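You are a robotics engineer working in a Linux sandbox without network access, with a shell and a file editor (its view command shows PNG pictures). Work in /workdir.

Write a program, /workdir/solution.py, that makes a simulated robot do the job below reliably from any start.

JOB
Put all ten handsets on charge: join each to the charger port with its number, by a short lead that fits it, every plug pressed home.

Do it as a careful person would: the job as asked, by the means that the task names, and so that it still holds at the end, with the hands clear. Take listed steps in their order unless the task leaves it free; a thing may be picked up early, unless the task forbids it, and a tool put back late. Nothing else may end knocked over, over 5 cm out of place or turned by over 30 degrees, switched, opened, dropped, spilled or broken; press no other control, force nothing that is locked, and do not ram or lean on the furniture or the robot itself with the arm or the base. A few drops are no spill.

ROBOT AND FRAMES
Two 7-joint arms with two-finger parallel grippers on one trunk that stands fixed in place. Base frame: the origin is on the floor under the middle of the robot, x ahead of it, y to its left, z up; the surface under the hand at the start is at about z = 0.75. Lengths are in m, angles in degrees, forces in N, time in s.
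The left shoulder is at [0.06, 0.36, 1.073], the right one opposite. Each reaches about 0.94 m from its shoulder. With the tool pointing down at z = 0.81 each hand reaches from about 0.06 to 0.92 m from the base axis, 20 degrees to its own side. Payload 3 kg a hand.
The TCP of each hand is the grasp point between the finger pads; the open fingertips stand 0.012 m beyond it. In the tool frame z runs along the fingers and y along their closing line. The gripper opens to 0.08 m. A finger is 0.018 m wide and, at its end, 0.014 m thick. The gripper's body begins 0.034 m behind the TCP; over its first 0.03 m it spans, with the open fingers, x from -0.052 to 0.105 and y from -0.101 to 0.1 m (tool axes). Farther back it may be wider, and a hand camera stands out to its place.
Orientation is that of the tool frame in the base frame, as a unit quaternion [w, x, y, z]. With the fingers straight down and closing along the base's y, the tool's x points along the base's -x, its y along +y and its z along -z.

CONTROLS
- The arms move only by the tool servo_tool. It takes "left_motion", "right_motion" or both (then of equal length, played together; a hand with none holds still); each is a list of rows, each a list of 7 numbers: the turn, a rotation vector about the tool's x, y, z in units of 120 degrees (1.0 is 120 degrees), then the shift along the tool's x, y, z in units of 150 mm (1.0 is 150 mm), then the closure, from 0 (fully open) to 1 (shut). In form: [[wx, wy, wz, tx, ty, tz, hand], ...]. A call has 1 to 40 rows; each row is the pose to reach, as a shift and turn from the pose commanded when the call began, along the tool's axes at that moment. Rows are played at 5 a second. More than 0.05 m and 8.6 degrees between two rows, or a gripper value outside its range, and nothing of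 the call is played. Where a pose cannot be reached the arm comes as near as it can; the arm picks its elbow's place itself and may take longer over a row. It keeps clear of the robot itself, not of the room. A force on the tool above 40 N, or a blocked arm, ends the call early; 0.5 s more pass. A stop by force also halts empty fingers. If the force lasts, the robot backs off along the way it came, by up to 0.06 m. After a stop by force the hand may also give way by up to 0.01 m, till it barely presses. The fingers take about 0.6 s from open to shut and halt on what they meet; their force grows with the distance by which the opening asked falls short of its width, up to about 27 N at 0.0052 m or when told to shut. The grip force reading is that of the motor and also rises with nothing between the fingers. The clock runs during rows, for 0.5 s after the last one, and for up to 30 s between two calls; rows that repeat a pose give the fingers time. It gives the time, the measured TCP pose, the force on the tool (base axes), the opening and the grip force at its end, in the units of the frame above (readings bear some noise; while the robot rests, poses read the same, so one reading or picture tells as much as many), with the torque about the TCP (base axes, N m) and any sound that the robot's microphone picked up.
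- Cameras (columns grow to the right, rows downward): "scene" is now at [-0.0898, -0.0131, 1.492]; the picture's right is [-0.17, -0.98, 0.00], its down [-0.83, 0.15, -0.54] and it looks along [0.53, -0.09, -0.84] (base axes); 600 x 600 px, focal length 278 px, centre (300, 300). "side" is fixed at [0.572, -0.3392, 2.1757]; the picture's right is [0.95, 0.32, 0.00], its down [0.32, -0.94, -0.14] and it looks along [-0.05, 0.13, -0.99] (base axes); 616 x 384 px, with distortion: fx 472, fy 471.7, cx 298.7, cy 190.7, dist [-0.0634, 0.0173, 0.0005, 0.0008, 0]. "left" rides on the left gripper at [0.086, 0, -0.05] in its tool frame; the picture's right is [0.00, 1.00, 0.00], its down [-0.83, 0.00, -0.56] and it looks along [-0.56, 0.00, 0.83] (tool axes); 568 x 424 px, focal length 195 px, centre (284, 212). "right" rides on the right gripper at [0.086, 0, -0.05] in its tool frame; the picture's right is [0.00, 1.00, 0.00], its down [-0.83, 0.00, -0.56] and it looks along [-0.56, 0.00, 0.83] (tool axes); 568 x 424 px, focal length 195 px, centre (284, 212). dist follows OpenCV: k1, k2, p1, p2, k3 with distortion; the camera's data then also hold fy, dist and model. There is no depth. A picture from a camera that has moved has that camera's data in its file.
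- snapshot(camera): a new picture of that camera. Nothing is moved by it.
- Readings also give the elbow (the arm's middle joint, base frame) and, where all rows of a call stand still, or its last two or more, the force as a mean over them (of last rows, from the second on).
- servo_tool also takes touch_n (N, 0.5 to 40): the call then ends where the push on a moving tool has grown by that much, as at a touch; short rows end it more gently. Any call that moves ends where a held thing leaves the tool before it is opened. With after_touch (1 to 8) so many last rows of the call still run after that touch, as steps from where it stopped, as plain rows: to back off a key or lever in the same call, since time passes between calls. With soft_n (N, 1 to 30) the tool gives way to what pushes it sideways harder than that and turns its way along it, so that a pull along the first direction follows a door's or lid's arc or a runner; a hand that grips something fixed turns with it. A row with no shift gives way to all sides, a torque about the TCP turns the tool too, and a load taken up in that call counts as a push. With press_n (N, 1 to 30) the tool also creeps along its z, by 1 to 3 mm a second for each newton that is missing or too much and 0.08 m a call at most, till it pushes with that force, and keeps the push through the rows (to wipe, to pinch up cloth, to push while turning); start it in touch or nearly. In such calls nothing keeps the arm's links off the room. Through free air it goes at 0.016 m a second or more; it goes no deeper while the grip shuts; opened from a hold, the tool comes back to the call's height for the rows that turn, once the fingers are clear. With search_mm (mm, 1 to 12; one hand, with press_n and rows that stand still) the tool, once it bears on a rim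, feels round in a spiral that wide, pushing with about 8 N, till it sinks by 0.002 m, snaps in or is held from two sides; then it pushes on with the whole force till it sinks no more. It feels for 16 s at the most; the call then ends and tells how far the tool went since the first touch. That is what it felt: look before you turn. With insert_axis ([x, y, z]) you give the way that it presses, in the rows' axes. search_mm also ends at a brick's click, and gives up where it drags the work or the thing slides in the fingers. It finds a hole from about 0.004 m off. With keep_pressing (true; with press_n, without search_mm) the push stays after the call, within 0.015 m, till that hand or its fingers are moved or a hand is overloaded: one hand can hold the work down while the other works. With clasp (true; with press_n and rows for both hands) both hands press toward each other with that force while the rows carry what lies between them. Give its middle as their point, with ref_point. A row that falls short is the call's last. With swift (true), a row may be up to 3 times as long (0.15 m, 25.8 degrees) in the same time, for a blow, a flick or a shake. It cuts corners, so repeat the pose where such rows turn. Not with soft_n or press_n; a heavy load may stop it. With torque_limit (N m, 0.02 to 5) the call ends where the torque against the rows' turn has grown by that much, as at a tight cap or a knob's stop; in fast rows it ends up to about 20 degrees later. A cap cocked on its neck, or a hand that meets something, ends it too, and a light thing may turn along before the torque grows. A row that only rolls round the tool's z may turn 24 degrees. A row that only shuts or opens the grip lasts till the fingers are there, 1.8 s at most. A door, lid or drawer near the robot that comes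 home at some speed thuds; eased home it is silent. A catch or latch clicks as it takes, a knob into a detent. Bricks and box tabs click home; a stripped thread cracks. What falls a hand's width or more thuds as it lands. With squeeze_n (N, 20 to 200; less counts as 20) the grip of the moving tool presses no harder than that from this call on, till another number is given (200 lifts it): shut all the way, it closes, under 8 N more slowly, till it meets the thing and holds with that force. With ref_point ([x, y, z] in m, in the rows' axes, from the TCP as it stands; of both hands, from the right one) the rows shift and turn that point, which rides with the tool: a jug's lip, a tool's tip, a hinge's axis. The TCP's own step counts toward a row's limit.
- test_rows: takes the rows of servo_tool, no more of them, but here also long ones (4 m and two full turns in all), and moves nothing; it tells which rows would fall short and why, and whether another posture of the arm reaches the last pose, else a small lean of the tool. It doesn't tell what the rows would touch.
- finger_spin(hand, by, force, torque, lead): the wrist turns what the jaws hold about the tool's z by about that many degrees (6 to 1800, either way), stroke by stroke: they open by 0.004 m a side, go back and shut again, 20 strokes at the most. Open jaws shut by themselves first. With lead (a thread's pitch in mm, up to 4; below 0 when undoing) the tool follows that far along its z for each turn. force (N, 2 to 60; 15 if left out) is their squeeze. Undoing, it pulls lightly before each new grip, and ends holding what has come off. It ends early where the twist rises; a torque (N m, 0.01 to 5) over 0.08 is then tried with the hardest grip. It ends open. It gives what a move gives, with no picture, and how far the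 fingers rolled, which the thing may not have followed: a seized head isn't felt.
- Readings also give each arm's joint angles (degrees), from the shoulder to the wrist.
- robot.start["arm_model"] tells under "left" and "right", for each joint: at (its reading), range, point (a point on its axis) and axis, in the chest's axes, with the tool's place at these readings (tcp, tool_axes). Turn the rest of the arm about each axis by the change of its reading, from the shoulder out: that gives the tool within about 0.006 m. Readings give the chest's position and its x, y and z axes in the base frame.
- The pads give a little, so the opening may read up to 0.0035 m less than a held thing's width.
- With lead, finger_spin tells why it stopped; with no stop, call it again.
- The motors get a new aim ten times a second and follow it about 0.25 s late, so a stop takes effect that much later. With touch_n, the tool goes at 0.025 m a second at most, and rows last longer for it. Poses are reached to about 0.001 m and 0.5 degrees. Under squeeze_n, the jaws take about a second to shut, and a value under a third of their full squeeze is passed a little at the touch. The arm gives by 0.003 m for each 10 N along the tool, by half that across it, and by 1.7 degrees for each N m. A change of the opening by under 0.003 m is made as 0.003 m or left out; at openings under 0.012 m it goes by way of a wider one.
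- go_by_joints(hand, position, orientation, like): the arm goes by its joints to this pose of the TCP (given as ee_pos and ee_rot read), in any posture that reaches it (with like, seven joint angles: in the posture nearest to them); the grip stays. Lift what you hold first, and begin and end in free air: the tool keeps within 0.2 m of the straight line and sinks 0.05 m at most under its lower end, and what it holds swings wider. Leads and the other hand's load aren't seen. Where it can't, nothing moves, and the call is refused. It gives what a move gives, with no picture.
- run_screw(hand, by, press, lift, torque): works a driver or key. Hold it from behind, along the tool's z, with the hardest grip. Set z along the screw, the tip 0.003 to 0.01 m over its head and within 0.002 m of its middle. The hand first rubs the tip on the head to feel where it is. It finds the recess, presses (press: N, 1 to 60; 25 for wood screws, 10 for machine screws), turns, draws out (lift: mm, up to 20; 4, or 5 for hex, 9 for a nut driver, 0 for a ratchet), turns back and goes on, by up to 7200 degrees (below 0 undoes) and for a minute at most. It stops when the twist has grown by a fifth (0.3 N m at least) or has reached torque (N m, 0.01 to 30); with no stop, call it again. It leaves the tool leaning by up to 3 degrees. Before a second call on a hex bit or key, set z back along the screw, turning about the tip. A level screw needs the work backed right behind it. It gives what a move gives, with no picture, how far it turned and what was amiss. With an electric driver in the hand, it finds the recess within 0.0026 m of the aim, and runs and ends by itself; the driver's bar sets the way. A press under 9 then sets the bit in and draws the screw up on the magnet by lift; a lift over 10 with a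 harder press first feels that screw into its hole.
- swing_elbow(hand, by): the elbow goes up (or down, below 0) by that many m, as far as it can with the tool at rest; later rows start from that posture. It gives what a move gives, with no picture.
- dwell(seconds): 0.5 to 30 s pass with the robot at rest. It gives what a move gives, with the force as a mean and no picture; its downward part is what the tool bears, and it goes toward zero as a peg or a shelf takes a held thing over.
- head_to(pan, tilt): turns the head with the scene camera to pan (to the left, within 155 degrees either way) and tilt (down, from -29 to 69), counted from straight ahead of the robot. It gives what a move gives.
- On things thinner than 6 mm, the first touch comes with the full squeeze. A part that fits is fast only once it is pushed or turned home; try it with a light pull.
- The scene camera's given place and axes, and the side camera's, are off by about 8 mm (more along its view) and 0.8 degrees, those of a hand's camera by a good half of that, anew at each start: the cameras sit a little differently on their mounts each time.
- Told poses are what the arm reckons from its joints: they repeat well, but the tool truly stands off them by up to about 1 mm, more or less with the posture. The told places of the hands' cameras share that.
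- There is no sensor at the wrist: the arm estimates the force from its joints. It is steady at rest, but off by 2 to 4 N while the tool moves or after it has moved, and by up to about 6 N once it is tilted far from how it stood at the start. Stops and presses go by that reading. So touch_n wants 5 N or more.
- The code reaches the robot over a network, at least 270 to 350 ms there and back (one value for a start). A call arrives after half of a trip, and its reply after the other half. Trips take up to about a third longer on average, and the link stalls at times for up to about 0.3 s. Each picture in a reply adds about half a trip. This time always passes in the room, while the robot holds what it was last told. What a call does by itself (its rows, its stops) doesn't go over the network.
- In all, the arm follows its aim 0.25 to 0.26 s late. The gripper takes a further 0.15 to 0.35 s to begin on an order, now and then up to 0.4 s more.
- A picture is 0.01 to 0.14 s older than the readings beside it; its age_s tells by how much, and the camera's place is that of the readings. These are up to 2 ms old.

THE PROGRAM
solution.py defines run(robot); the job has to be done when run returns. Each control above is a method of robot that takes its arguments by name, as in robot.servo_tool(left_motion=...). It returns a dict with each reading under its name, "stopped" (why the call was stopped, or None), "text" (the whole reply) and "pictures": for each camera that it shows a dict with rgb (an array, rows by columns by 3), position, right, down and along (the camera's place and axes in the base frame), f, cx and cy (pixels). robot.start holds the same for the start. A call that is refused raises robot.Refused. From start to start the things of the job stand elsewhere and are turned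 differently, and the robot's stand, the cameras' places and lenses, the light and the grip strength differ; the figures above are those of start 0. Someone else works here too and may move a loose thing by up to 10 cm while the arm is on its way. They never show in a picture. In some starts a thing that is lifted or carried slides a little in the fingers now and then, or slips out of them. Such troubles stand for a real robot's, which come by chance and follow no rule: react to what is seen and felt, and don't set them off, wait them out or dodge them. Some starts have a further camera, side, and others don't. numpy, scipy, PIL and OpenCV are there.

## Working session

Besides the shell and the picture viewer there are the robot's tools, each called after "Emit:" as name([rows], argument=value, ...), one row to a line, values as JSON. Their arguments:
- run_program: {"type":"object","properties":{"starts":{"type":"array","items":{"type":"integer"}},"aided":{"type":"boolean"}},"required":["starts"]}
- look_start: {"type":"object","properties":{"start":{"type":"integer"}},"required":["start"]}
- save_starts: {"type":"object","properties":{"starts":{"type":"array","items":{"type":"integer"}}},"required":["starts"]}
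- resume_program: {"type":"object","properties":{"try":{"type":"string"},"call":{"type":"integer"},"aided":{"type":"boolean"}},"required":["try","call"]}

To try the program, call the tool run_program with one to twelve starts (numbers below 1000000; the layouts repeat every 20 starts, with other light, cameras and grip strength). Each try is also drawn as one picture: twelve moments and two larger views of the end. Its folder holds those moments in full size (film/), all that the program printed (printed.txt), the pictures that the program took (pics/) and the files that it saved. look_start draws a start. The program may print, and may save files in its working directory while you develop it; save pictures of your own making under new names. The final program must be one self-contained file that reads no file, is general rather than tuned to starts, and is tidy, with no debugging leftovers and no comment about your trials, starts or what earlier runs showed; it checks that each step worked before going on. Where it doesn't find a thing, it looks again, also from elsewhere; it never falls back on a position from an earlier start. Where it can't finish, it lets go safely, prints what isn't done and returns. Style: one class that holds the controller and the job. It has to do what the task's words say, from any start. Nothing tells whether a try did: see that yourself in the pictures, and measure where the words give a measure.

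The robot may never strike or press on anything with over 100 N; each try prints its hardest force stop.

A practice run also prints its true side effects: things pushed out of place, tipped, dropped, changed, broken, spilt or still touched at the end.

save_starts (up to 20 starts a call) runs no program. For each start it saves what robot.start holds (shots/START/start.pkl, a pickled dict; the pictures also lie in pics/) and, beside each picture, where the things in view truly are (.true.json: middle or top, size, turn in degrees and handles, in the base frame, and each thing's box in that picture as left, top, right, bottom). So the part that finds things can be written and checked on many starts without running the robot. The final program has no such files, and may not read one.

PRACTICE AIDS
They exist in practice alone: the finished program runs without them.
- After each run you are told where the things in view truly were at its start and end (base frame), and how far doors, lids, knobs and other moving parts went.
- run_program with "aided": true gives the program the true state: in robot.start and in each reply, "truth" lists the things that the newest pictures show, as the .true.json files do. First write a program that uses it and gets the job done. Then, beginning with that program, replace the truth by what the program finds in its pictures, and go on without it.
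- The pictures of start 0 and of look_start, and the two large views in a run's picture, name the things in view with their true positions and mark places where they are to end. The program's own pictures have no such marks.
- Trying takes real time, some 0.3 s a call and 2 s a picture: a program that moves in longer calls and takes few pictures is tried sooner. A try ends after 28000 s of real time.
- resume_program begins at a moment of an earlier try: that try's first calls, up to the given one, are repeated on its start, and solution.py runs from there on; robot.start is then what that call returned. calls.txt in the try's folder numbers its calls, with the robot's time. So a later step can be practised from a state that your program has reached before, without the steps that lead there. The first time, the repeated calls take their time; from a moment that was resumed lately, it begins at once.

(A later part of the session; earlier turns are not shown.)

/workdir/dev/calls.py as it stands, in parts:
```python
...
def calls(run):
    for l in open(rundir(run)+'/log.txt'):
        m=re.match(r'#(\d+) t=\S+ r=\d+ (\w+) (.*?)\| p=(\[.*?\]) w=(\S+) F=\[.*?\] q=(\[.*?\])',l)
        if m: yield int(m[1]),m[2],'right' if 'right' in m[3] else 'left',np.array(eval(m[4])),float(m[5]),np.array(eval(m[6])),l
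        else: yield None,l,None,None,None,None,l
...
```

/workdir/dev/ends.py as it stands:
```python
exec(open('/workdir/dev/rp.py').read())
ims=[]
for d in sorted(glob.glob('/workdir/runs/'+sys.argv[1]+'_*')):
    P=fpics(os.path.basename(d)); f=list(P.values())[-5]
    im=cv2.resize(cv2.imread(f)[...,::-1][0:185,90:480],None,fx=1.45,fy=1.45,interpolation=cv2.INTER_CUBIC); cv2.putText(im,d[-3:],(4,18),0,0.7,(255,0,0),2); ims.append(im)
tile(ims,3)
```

```bash
cd /workdir; python3 - <<'E'
for run in ('065_start165',):
    L=[l.split() for l in open(f'runs/{run}/calls.txt')]
    t0=0; out=[]
    for l in L[:1250]:
        n,t,c=int(l[0]),float(l[1]),l[3]
        d=t-t0; t0=t
        out.append(('\n[%d]S'%n if c=='snapshot' else 'J' if c.startswith('go') else '%.1f'%d))
    s=' '.join(out)
    print(run); print('\n'.join(x[:110] for x in s.split('\n')[8:]))
E
cat dev/fp.py
```

```text
065_start165
[20]S 2.4 
[22]S 3.0 
[24]S 3.3 
[26]S 4.2 1.8 
[29]S 4.7 2.2 
[32]S 4.2 J J 1.8 
[37]S 6.4 1.4 
[40]S 4.7 J 1.4 
[44]S 3.9 J J 2.7 
[49]S 3.0 2.3 1.4 8.7 J 3.4 1.6 1.5 2.3 J J 1.5 
[62]S 4.0 J 2.0 
[66]S 2.4 2.3 1.2 5.1 J J 2.6 1.4 1.6 3.0 1.6 1.2 J 2.3 J 4.0 1.1 7.5 1.4 2.4 3.0 1.6 
[89]S 2.3 J 1.8 
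[93]S 2.6 2.2 1.4 3.5 J 2.2 1.4 3.2 1.5 1.4 1.7 1.4 1.4 1.7 1.4 2.2 J 3.3 2.5 4.4 1.5 2.0 1.4 1.3 2.4 2.4 J 2.
[122]S 2.9 J J 1.5 
[127]S 4.0 J J 2.0 
[132]S 2.6 2.3 1.5 5.7 J J 2.6 1.5 5.8 2.4 2.5 1.0 1.8 J 3.3 3.3 1.7 1.5 1.5 1.0 1.9 1.9 J J 1.5 
[158]S 3.1 J 1.9 
[162]S 2.7 2.2 1.4 4.8 J 2.7 1.8 1.0 1.9 J 3.3 3.2 1.8 1.3 1.6 1.1 1.8 1.8 J J 1.5 
[184]S 2.7 J J 1.9 
[189]S 2.4 2.2 1.4 7.7 3.2 1.7 1.3 2.2 J J 1.7 
[201]S 2.8 J J 1.8 
[206]S 2.1 2.0 1.5 7.7 3.3 1.9 1.5 2.2 J J 1.5 
[218]S 2.5 J J 2.0 8.4 1.9 J J 1.5 
[228]S 2.6 J 1.9 
[232]S 2.4 2.1 1.4 8.5 3.3 2.0 1.5 2.2 J J 1.4 
[244]S 3.4 J J 1.6 
[249]S 2.1 J 1.4 
[253]S 4.0 J J 1.8 
[258]S 2.6 2.1 1.4 7.9 3.3 1.8 1.4 2.3 J J 1.4 
[270]S 3.0 J 2.6 
[274]S 2.3 2.2 1.5 4.9 J 2.6 1.4 1.6 1.4 1.6 1.4 J 2.4 J 4.0 1.1 4.9 1.5 1.0 1.1 1.1 1.0 1.1 1.0 1.1 1.0 1.1 1
[309]S 2.3 J 2.0 
[313]S 2.2 2.3 1.2 4.8 J 2.2 1.5 3.0 1.7 1.4 2.5 1.4 1.2 J 3.0 1.7 4.1 1.4 2.1 1.5 1.2 1.6 2.3 J 1.5 
[339]S 2.2 J 1.4 
[343]S 3.2 J 1.9 
[347]S 3.5 2.3 1.5 9.4 3.3 1.6 1.5 2.3 J 1.5 
[358]S 2.6 J 1.9 
[362]S 2.5 2.3 1.4 5.0 J J 2.6 1.6 1.4 1.5 1.6 1.3 J 2.2 J 4.0 1.1 4.5 1.5 1.0 1.1 1.0 1.0 1.1 1.0 1.1 1.1 0.9
[399]S 2.4 J 1.8 
[403]S 2.3 2.2 1.5 6.3 J 2.4 1.4 3.1 1.5 1.4 1.7 1.5 2.4 J 2.8 2.5 4.4 1.5 2.1 1.5 1.5 1.6 2.3 1.4 
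[428]S 3.0 J J 2.0 
[433]S 2.5 2.3 1.4 7.0 4.0 1.9 1.3 2.3 J 1.5 
[444]S 3.5 J J 1.6 
[449]S 2.7 J J 1.6 
[454]S 4.4 J 2.0 
[458]S 3.1 2.3 1.5 6.4 3.2 1.7 1.4 2.2 J J 1.5 
[470]S 3.5 J 1.9 
[474]S 2.8 2.2 1.3 4.7 J 2.6 1.4 1.5 1.4 1.7 1.3 J 2.3 J 4.2 1.0 4.9 1.3 1.0 1.0 1.0 1.0 1.0 1.0 1.1 1.1 1.1 1
[509]S 3.4 J 1.8 
[513]S 3.6 2.3 1.5 2.7 1.2 1.6 1.4 2.3 J 1.4 
[524]S 2.6 J 1.8 
[528]S 2.5 2.3 1.2 4.8 J 2.3 1.4 3.1 1.6 1.4 1.8 1.5 1.4 J 2.8 1.7 5.9 1.4 2.1 1.4 1.5 1.7 2.2 J 1.4 
[554]S 2.6 J J 1.7 
[559]S 4.5 J 2.0 
[563]S 2.5 2.2 1.8 3.6 1.5 2.3 J 1.6 
[572]S 3.4 J 1.9 
[576]S 2.6 2.2 1.5 6.7 3.2 1.8 1.3 2.2 J J 1.4 
[588]S 3.1 J 1.9 
[592]S 2.4 2.2 1.5 5.2 J 2.8 1.4 1.5 1.4 1.6 1.3 J 2.2 J 4.2 1.0 4.1 1.2 1.0 1.1 1.0 1.1 1.0 1.0 1.0 1.1 1.1 1
[628]S 2.4 J 1.8 
[632]S 2.2 2.2 1.4 5.9 J 2.4 1.5 3.2 1.5 1.5 1.6 1.2 1.7 J 2.7 2.4 4.1 1.5 2.1 1.4 1.3 1.6 2.0 1.4 
[657]S 3.3 J J 1.9 
[662]S 2.5 2.2 1.4 5.3 3.3 1.7 1.5 2.2 J J 1.5 
[674]S 3.0 J J 1.8 8.4 1.9 J J 1.5 
[684]S 2.5 J 1.9 
[688]S 2.3 2.2 1.5 7.9 J 2.3 1.4 1.5 1.4 1.7 1.3 J 4.1 J 4.1 1.1 5.1 1.4 1.1 1.0 1.1 1.1 1.8 1.0 2.0 1.0 1.1 1
[723]S 2.4 J 1.8 
[727]S 2.5 2.2 1.5 6.5 J 2.3 1.4 3.1 1.4 2.3 3.0 1.4 1.5 1.6 1.5 1.5 J 4.2 1.4 17.7 1.0 1.0 3.9 1.1 1.7 2.0 1.
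[759]S 1.8 J 2.3 
[763]S 6.6 2.2 
[766]S 3.1 2.2 1.5 3.4 1.4 2.9 1.8 
[774]S 4.5 J 2.1 
[778]S 3.1 2.4 1.4 9.8 5.0 1.5 3.2 1.7 1.4 2.2 J 1.6 
[791]S 2.4 J 1.8 
[795]S 2.7 2.2 1.6 8.1 J 3.2 1.8 1.2 2.2 J J 1.5 
[808]S 2.1 J J 1.4 
[813]S 2.5 J 2.0 
[817]S 2.6 2.2 1.4 4.5 J 2.2 1.4 1.4 1.5 1.6 1.2 J 3.9 4.0 1.0 4.2 1.4 2.4 3.1 1.4 
[838]S 2.2 J J 2.0 
[843]S 2.4 2.2 1.4 3.4 1.0 1.9 1.4 2.9 J J 1.5 
[855]S 2.2 J 1.8 
[859]S 2.2 2.2 1.5 3.9 J 2.4 1.5 3.2 1.4 1.3 2.2 1.4 1.4 1.7 1.4 1.6 J 3.3 2.4 4.1 1.3 2.0 1.5 1.4 1.7 1.9 1.6
[887]S 1.7 J J 1.6 
[892]S 5.1 2.2 
[895]S 2.7 2.3 1.7 2.8 1.4 3.1 1.9 
[903]S 3.1 J J 2.3 
[908]S 2.5 2.2 1.5 6.4 J 2.7 1.4 5.9 2.2 2.3 1.0 1.9 J 3.3 J 3.2 1.8 1.4 1.6 1.0 2.0 1.8 J J 1.4 
[934]S 3.0 J 2.0 
[938]S 2.2 2.3 1.4 4.8 J 2.2 1.5 1.4 1.4 1.7 1.2 J 3.9 J 4.0 1.1 12.7 1.1 4.1 1.0 2.1 1.0 1.1 1.0 1.1 1.0 1.1 
[978]S 2.3 J 1.9 
[982]S 2.4 2.3 1.4 7.5 J 2.4 1.5 3.3 1.5 1.4 1.7 1.4 1.7 J 2.6 1.4 8.9 1.4 2.0 1.3 1.4 1.6 1.5 1.4 
[1007]S 1.6 J J 1.6 
[1012]S 2.5 1.5 
[1015]S 1.8 J J 1.7 
[1020]S 4.9 J 1.8 
[1024]S 2.4 2.2 1.4 5.8 J 8.1 4.0 1.7 1.4 2.3 J 1.4 
[1037]S 2.8 J 1.9 
[1041]S 2.2 2.3 1.5 4.8 J J 2.6 1.4 1.5 1.4 1.7 1.2 J 2.5 4.0 1.0 4.2 1.4 1.1 1.0 1.0 1.1 1.0 1.0 1.1 1.1 1.0 
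[1077]S 2.6 J 2.0 
[1081]S 2.2 2.3 1.5 6.5 J 2.5 1.5 3.1 1.4 1.4 1.9 1.4 1.6 J 2.6 1.6 5.4 1.2 2.1 1.5 1.4 1.6 1.8 1.6 
[1106]S 1.7 J J 1.5 
[1111]S 1.9 J J 1.7 
[1116]S 3.8 1.5 
[1119]S 2.0 J J 1.8 
[1124]S 2.8 1.5 
[1127]S 1.7 J J 1.9 
[1132]S 3.3 1.4 
[1135]S 2.1 J 1.6 
[1139]S 2.4 J J 1.7 
[1144]S 2.7 1.5 
[1147]S 1.7 J J 1.6 
[1152]S 4.4 1.4 
[1155]S 2.1 J 2.2 
[1159]S 2.2 J 2.0 
[1163]S 1.4 1.0 1.8 1.5 J J 1.5 
[1171]S 1.7 J J 1.8 
[1176]S 2.6 1.6 
[1179]S 1.7 J J 1.6 
[1184]S 3.5 1.5 
[1187]S 2.0 J J 1.9 
[1192]S 2.7 1.6 
[1195]S 1.7 J J 1.8 
[1200]S 3.4 1.4 
[1203]S 2.0 J 2.2 
[1207]S 1.7 J J 1.6 
[1212]S 2.8 1.4 
[1215]S 1.7 J J 1.6 
[1220]S 4.7 1.4 
[1223]S 1.9 J 2.2 
[1227]S 2.3 J 1.8 8.4 2.1 J 1.7 
[1235]S 3.3 1.4 
[1238]S 2.1 J J 1.9 
[1243]S 3.0 1.5 
[1246]S 1.7 J J 1.8
# pictures of a run without log: python3 dev/fp.py run lo hi [cols] [z]
exec(open('/workdir/dev/off.py').read())
def fpics(d):
    d=rundir(d); G=sorted(glob.glob(d+'/pics/*.png'),key=lambda g:int(os.path.basename(g).split('_')[0]))
    N=[int(l.split()[0]) for l in open(d+'/calls.txt') if 'snapshot' in l]
    return dict(zip(N,G[len(G)-len(N):]))
if __name__=='__main__':
    pics=fpics
    a=sys.argv
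    ns=(int(a[2]),int(a[3])) if ',' not in a[2] else [int(x) for x in a[2].split(',')]
    show(a[1],ns,int(a[4]) if len(a)>4 else 3,float(a[5]) if len(a)>5 else 0.8)
```

```bash
cd /workdir; python3 dev/fp.py 065_start165 887,892,895,903,908,934,938,978,1007,1012,1015,1020,1024,1037,1041,1077 x 4 0.8
```

```text
(no output)
```

View /workdir/tmp/m.png

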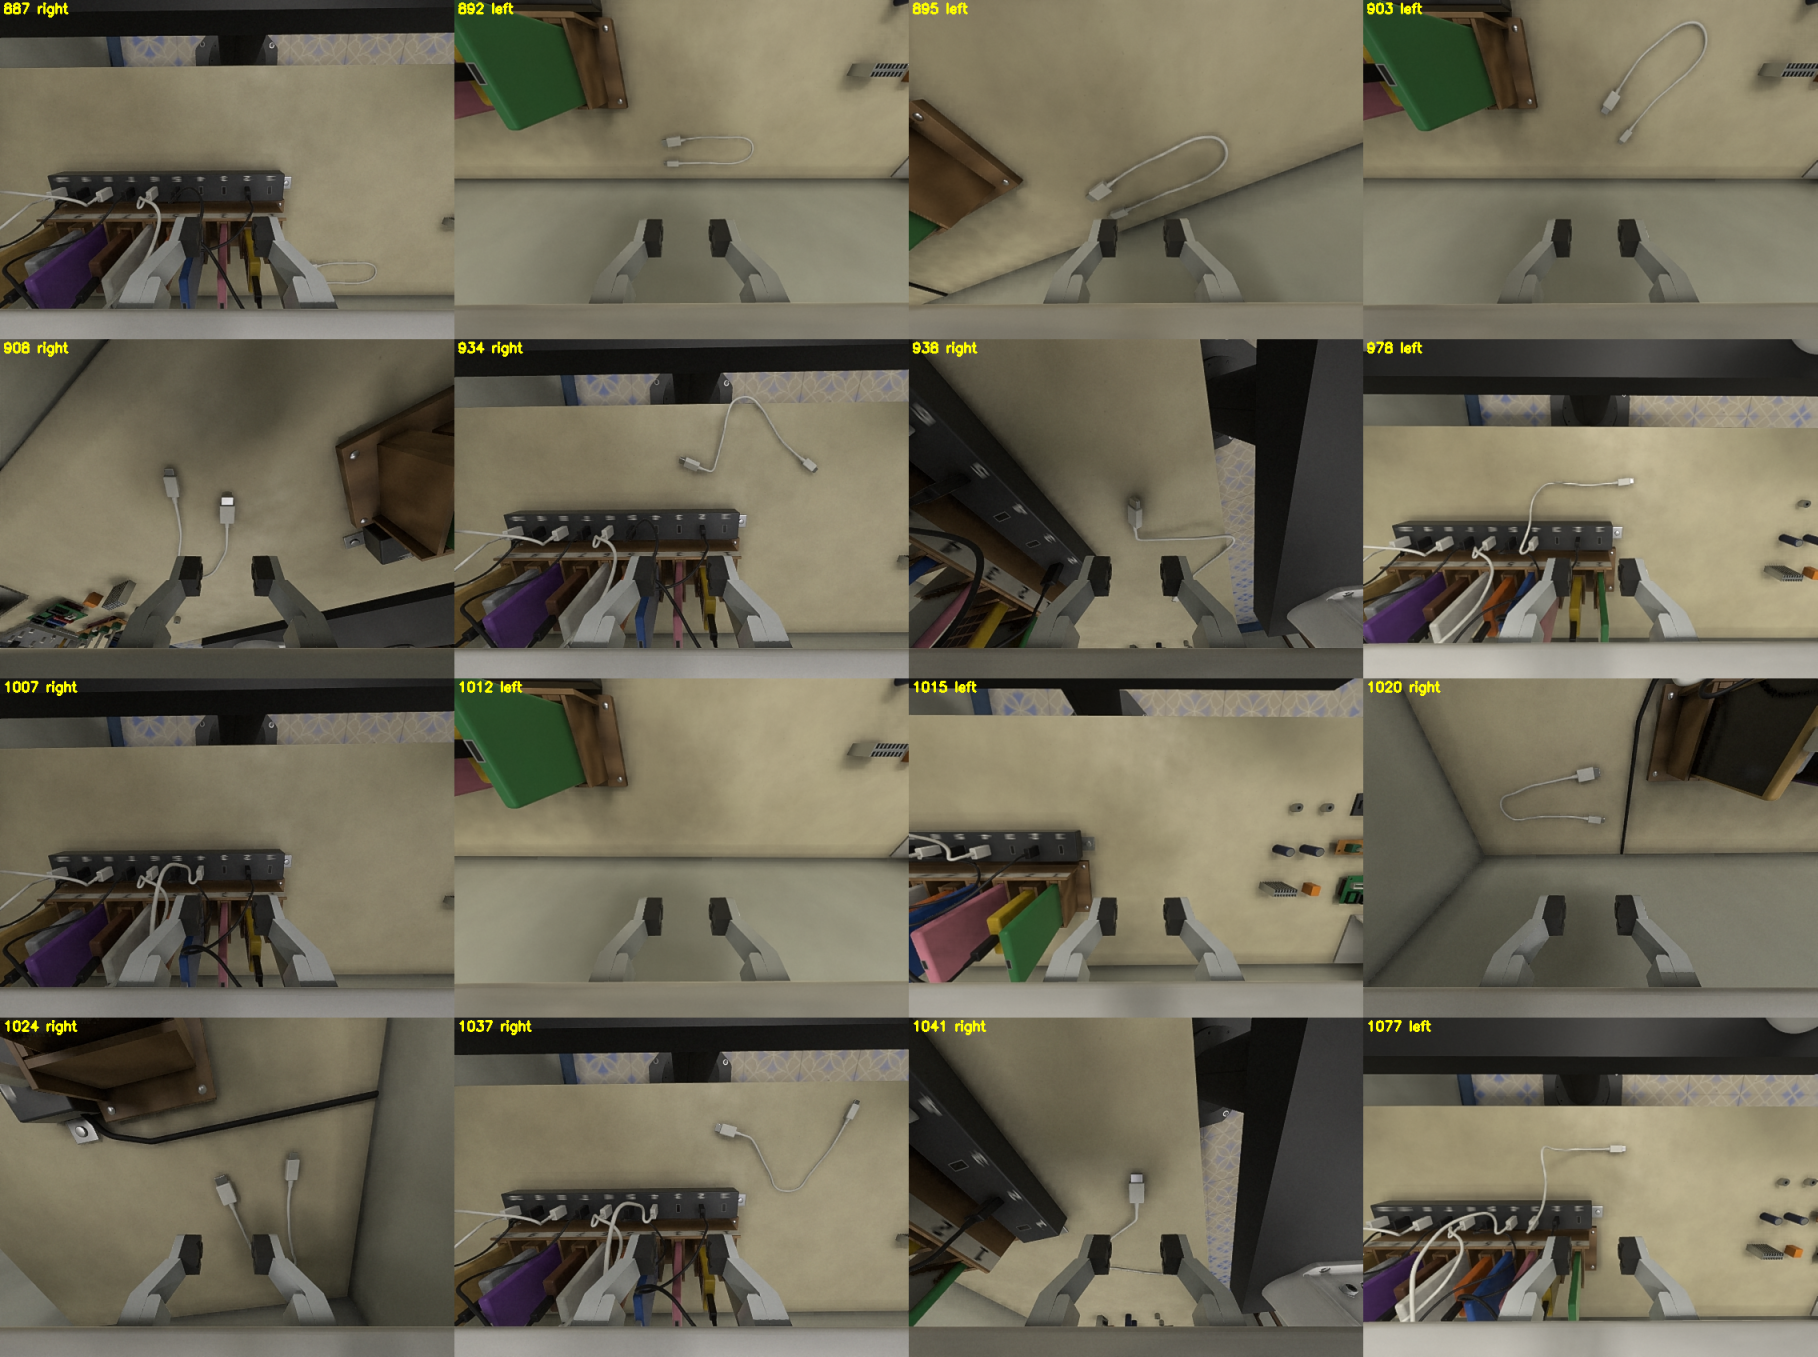

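```bash
cd /workdir; python3 dev/fp.py 065_start165 122,127,132,158,162,184,189,201,206,218,228,232,244,249,253,258,270,274,309,339 x 5 0.66
```

```text
(no output)
```

View /workdir/tmp/m.png

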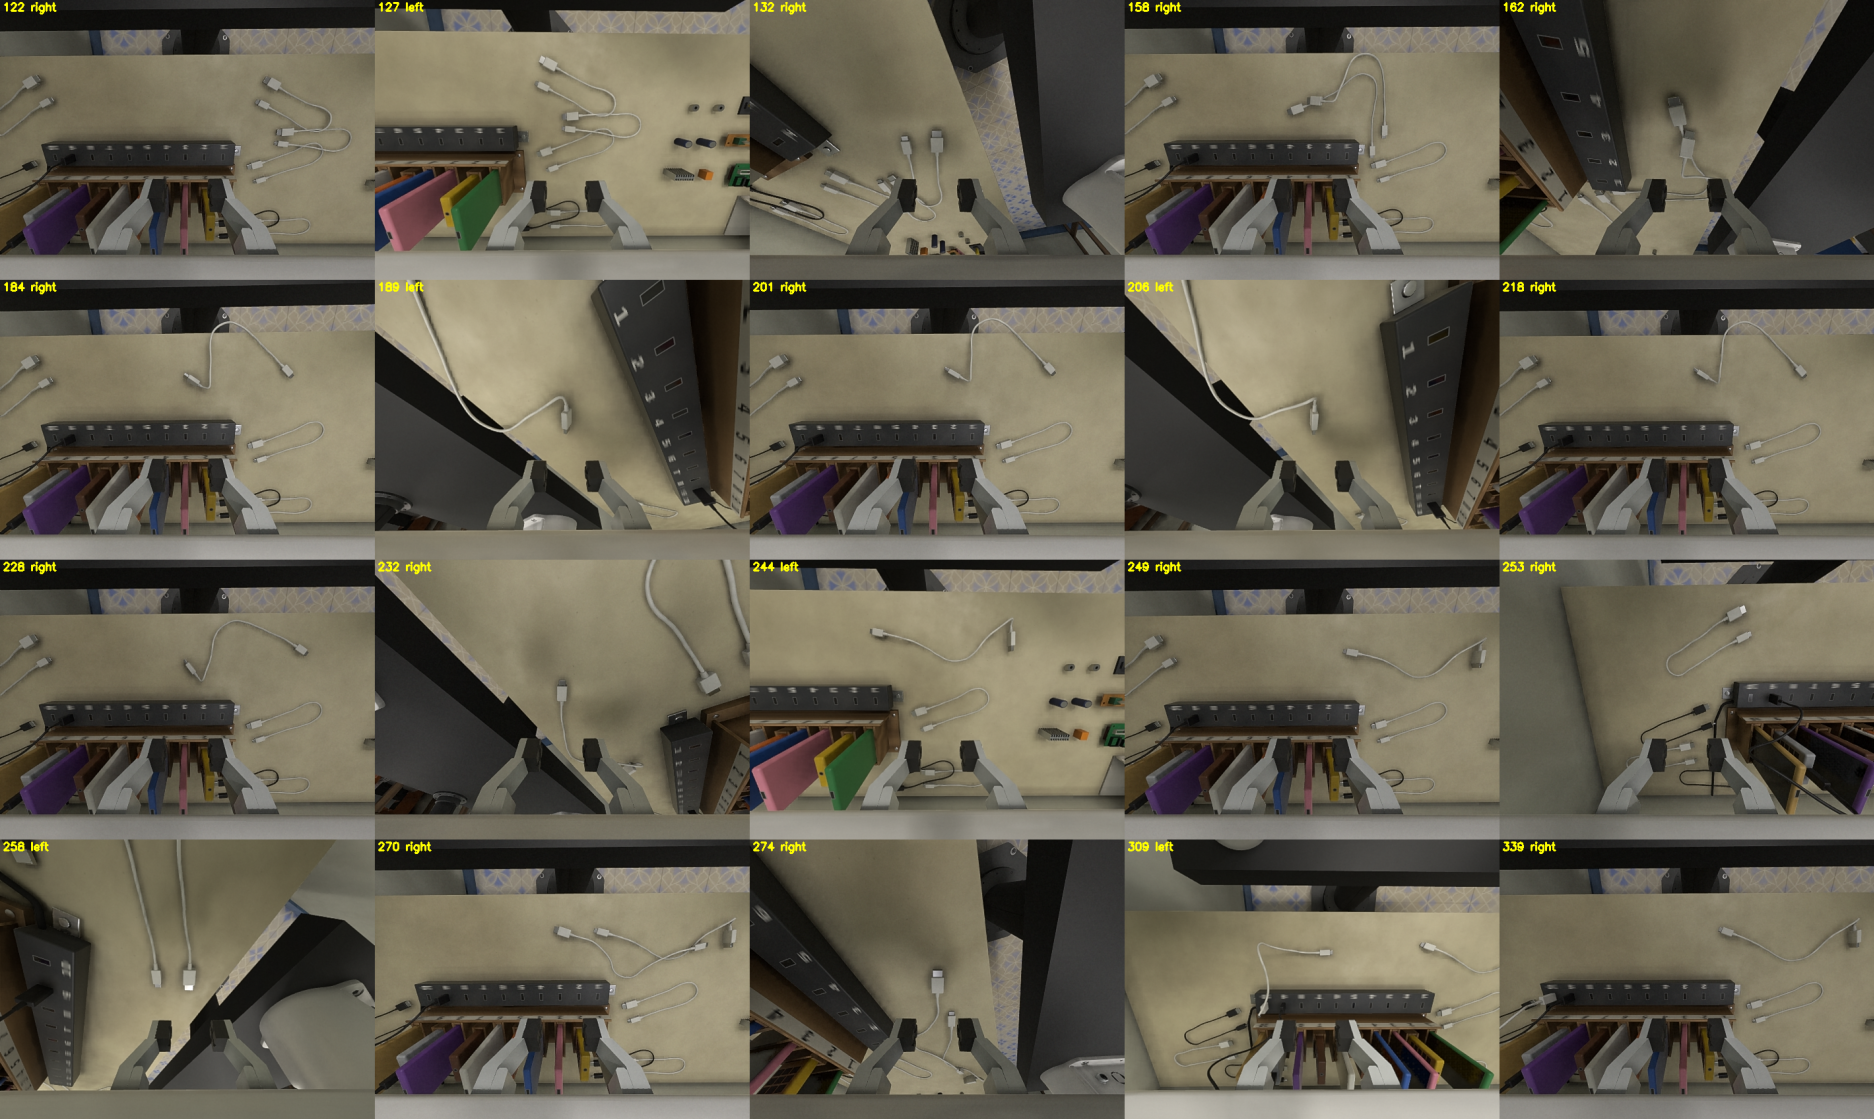

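```bash
cd /workdir; cmp solution.py runs/065_start179/solution.py && echo "same build"
```

```text
same build
```

Emit:
run_program(starts=[161,164,166,169])

```text
start 161: the program ran to its end; ended at 2591 s after 1230 calls; force stops 0; side effects: none; picture: runs/067_start161/film.png
truly, at the start (base frame, m): short white lead middle [0.577, 0.189, 0.753]; wide white plug middle [0.587, 0.1, 0.754], turned -139.0 degrees; narrow white plug middle [0.626, 0.114, 0.753], turned -115.0 degrees; short black lead middle [0.303, -0.416, 0.755]; wide black plug middle [0.291, -0.324, 0.754], turned 75.0 degrees; round-pin black plug middle [0.332, -0.335, 0.754], turned -113.0 degrees; short white lead middle [0.553, 0.194, 0.754]; wide white plug middle [0.492, 0.127, 0.754], turned -133.0 degrees; narrow white plug middle [0.527, 0.111, 0.754], turned -121.0 degrees; short white lead middle [0.257, 0.25, 0.752]; wide white plug middle [0.276, 0.163, 0.754], turned -64.0 degrees; narrow white plug middle [0.314, 0.182, 0.753], turned 148.0 degrees; short black lead middle [0.65, -0.512, 0.752]; wide black plug middle [0.629, -0.424, 0.754], turned 90.0 degrees; round-pin black plug middle [0.671, -0.424, 0.754], turned -105.0 degrees; short white lead middle [0.506, -0.582, 0.752]
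truly, at the end (base frame, m): short white lead middle [0.439, 0.018, 0.898]; wide white plug middle [0.432, 0.018, 0.79], turned 90.0 degrees; narrow white plug middle [0.509, 0.017, 0.914], turned 90.0 degrees; short black lead middle [0.452, -0.31, 0.885]; wide black plug middle [0.432, -0.286, 0.79], turned -89.0 degrees; round-pin black plug middle [0.508, -0.286, 0.883], turned -90.0 degrees; short white lead middle [0.459, -0.093, 0.886]; wide white plug middle [0.432, -0.058, 0.79], turned -90.0 degrees; narrow white plug middle [0.508, -0.059, 0.914], turned 90.0 degrees; short white lead middle [0.443, -0.302, 0.899]; wide white plug middle [0.432, -0.324, 0.79], turned -89.0 degrees; short black lead middle [0.473, 0.015, 0.877]; wide black plug middle [0.432, -0.02, 0.79], turned -90.0 degrees; round-pin black plug middle [0.508, -0.02, 0.884], turned 90.0 degrees; short white lead middle [0.472, -0.204, 0.895]; wide white plug middle [0.432, -0.172, 0.79], turned -90.0 degrees
handset 2: stopped in row 3 (right hand): the held thing left the tool; the commanded pose is now the measured one
handset 3: stopped in row 8 (left hand): the held thing left the tool; the commanded pose is now the measured one
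handset 1: the left hand fell short of its aim
All plugs were pressed home.

start 164: the program ran to its end; ended at 1946 s after 931 calls; force stops 0; side effects: none; picture: runs/067_start164/film.png
truly, at the start (base frame, m): short white lead middle [0.648, 0.159, 0.752]; wide white plug middle [0.627, 0.072, 0.754], turned -90.0 degrees; narrow white plug middle [0.669, 0.072, 0.753], turned 93.0 degrees; short black lead middle [0.333, -0.407, 0.752]; wide black plug middle [0.287, -0.329, 0.754], turned 107.0 degrees; round-pin black plug middle [0.327, -0.317, 0.754], turned -75.0 degrees; short white lead middle [0.469, 0.213, 0.752]; wide white plug middle [0.458, 0.124, 0.754], turned -84.0 degrees; narrow white plug middle [0.5, 0.129, 0.753], turned 99.0 degrees; short white lead middle [0.27, 0.164, 0.752]; wide white plug middle [0.289, 0.077, 0.754], turned -64.0 degrees; narrow white plug middle [0.327, 0.095, 0.753], turned 119.0 degrees; short black lead middle [0.626, -0.52, 0.753]; wide black plug middle [0.615, -0.429, 0.754], turned 84.0 degrees; round-pin black plug middle [0.657, -0.436, 0.754], turned -16.0 degrees; short white lead middle [0.59, -0.52, 0.753]
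truly, at the end (base frame, m): short white lead middle [0.454, -0.092, 0.897]; wide white plug middle [0.432, -0.058, 0.79], turned -90.0 degrees; narrow white plug middle [0.509, -0.058, 0.914], turned 90.0 degrees; short black lead middle [0.475, -0.32, 0.871]; wide black plug middle [0.432, -0.286, 0.79], turned -90.0 degrees; round-pin black plug middle [0.508, -0.286, 0.884], turned -90.0 degrees; short white lead middle [0.446, -0.123, 0.905]; wide white plug middle [0.432, -0.096, 0.79], turned -89.0 degrees; narrow white plug middle [0.508, -0.096, 0.914], turned 89.0 degrees; short white lead middle [0.439, -0.303, 0.904]; wide white plug middle [0.432, -0.323, 0.79], turned -90.0 degrees; short black lead middle [0.474, 0.019, 0.873]; wide black plug middle [0.432, -0.02, 0.79], turned -90.0 degrees; round-pin black plug middle [0.508, -0.02, 0.884], turned 28.0 degrees; short white lead middle [0.471, -0.011, 0.896]; wide white plug middle [0.432, 0.018, 0.79], turned -90.0 degrees
All plugs were pressed home.

start 166: the program ran to its end; ended at 2058 s after 1004 calls; force stops 1, the hardest at 40 N; side effects: none; picture: runs/067_start166/film.png
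truly, at the start (base frame, m): short white lead middle [0.651, 0.181, 0.752]; wide white plug middle [0.625, 0.095, 0.754], turned -93.0 degrees; narrow white plug middle [0.667, 0.093, 0.753], turned 90.0 degrees; short black lead middle [0.32, -0.441, 0.752]; wide black plug middle [0.314, -0.35, 0.754], turned 80.0 degrees; round-pin black plug middle [0.356, -0.358, 0.754], turned -114.0 degrees; short white lead middle [0.454, 0.201, 0.752]; wide white plug middle [0.45, 0.111, 0.754], turned -79.0 degrees; narrow white plug middle [0.491, 0.12, 0.753], turned 104.0 degrees; short white lead middle [0.283, 0.112, 0.752]; wide white plug middle [0.311, 0.027, 0.754], turned -58.0 degrees; narrow white plug middle [0.347, 0.049, 0.753], turned 124.0 degrees; short black lead middle [0.607, -0.527, 0.752]; wide black plug middle [0.62, -0.438, 0.754], turned 64.0 degrees; round-pin black plug middle [0.659, -0.453, 0.754], turned -127.0 degrees; short white lead middle [0.6, -0.446, 0.753]
truly, at the end (base frame, m): short white lead middle [0.433, 0.012, 0.903]; wide white plug middle [0.432, 0.018, 0.789], turned -90.0 degrees; narrow white plug middle [0.508, 0.018, 0.914], turned 90.0 degrees; short black lead middle [0.477, -0.321, 0.871]; wide black plug middle [0.432, -0.286, 0.79], turned -90.0 degrees; round-pin black plug middle [0.507, -0.286, 0.884], turned -91.0 degrees; short white lead middle [0.455, -0.092, 0.9]; wide white plug middle [0.432, -0.058, 0.79], turned -89.0 degrees; narrow white plug middle [0.508, -0.058, 0.914], turned 90.0 degrees; short white lead middle [0.443, -0.297, 0.9]; wide white plug middle [0.432, -0.324, 0.79], turned -90.0 degrees; short black lead middle [0.466, -0.034, 0.894]; wide black plug middle [0.432, -0.02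, 0.79], turned -89.0 degrees; round-pin black plug middle [0.508, -0.02, 0.884], turned -91.0 degrees; short white lead middle [0.471, -0.199, 0.899]; wide white plug middle [0.432, -0.172, 0.79], turned -90.0 degrees
All plugs were pressed home.

start 169: the program ran to its end; ended at 2116 s after 1026 calls; force stops 0; side effects: none; picture: runs/067_start169/film.png
truly, at the start (base frame, m): short white lead middle [0.592, 0.106, 0.753]; wide white plug middle [0.607, 0.017, 0.754], turned -63.0 degrees; narrow white plug middle [0.644, 0.037, 0.753], turned 145.0 degrees; short black lead middle [0.286, -0.533, 0.752]; wide black plug middle [0.295, -0.443, 0.754], turned 71.0 degrees; round-pin black plug middle [0.335, -0.456, 0.754], turned -123.0 degrees; short white lead middle [0.463, 0.231, 0.752]; wide white plug middle [0.447, 0.143, 0.754], turned -87.0 degrees; narrow white plug middle [0.489, 0.145, 0.753], turned 96.0 degrees; short white lead middle [0.339, 0.093, 0.752]; wide white plug middle [0.281, 0.024, 0.754], turned -119.0 degrees; narrow white plug middle [0.319, 0.006, 0.753], turned 66.0 degrees; short black lead middle [0.598, -0.455, 0.752]; wide black plug middle [0.603, -0.365, 0.754], turned 70.0 degrees; round-pin black plug middle [0.644, -0.377, 0.754], turned -115.0 degrees; short white lead middle [0.603, -0.541, 0.753]
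truly, at the end (base frame, m): short white lead middle [0.451, -0.092, 0.901]; wide white plug middle [0.432, -0.058, 0.79], turned -89.0 degrees; narrow white plug middle [0.509, -0.058, 0.914], turned 89.0 degrees; short black lead middle [0.476, -0.321, 0.871]; wide black plug middle [0.432, -0.286, 0.79], turned -90.0 degrees; round-pin black plug middle [0.508, -0.286, 0.884], turned -90.0 degrees; short white lead middle [0.448, -0.121, 0.905]; wide white plug middle [0.432, -0.096, 0.79], turned -89.0 degrees; narrow white plug middle [0.508, -0.096, 0.914], turned 89.0 degrees; short white lead middle [0.441, -0.305, 0.902]; wide white plug middle [0.432, -0.324, 0.79], turned -90.0 degrees; narrow white plug middle [0.508, -0.325, 0.914], turned 89.0 degrees; short black lead middle [0.472, 0.014, 0.878]; wide black plug middle [0.432, -0.02, 0.79], turned -89.0 degrees; round-pin black plug middle [0.508, -0.02, 0.884], turned 90.0 degrees; short white lead middle [0.473, -0.204, 0.896]
handset 2: stopped in row 8 (right hand): the held thing left the tool; the commanded pose is now the measured one
All plugs were pressed home.
```

```bash
cd /workdir; python3 dev/ends.py 067; cmp solution.py runs/067_start169/solution.py && echo "same build"; grep -nE "open\(|pickle|import |truth|start ?[0-9]|trial|debug" solution.py; grep -n "print(" solution.py
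```

```text
same build
6:import re
7:from collections import Counter
8:from contextlib import suppress
9:from itertools import takewhile
10:from types import SimpleNamespace as Thing
12:import cv2
13:import numpy as np
14:from scipy.optimize import least_squares
15:from scipy.spatial.transform import Rotation
1621:                print(f'handset {slot.number}: {setback}')
1630:                print(f'survey: {setback}')
1643:        print(f'Not on charge: handsets {missing}.' if missing else 'All plugs were pressed home.', *self.doubts)
```

View /workdir/tmp/m.png

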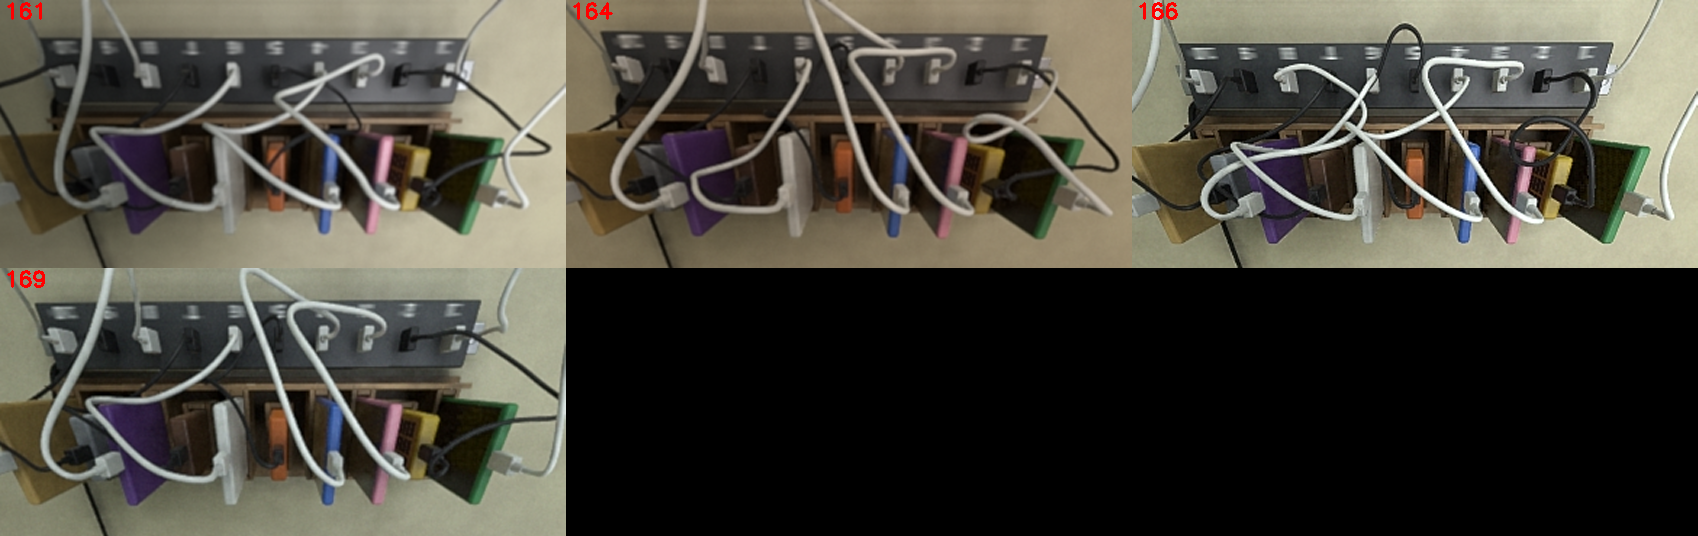

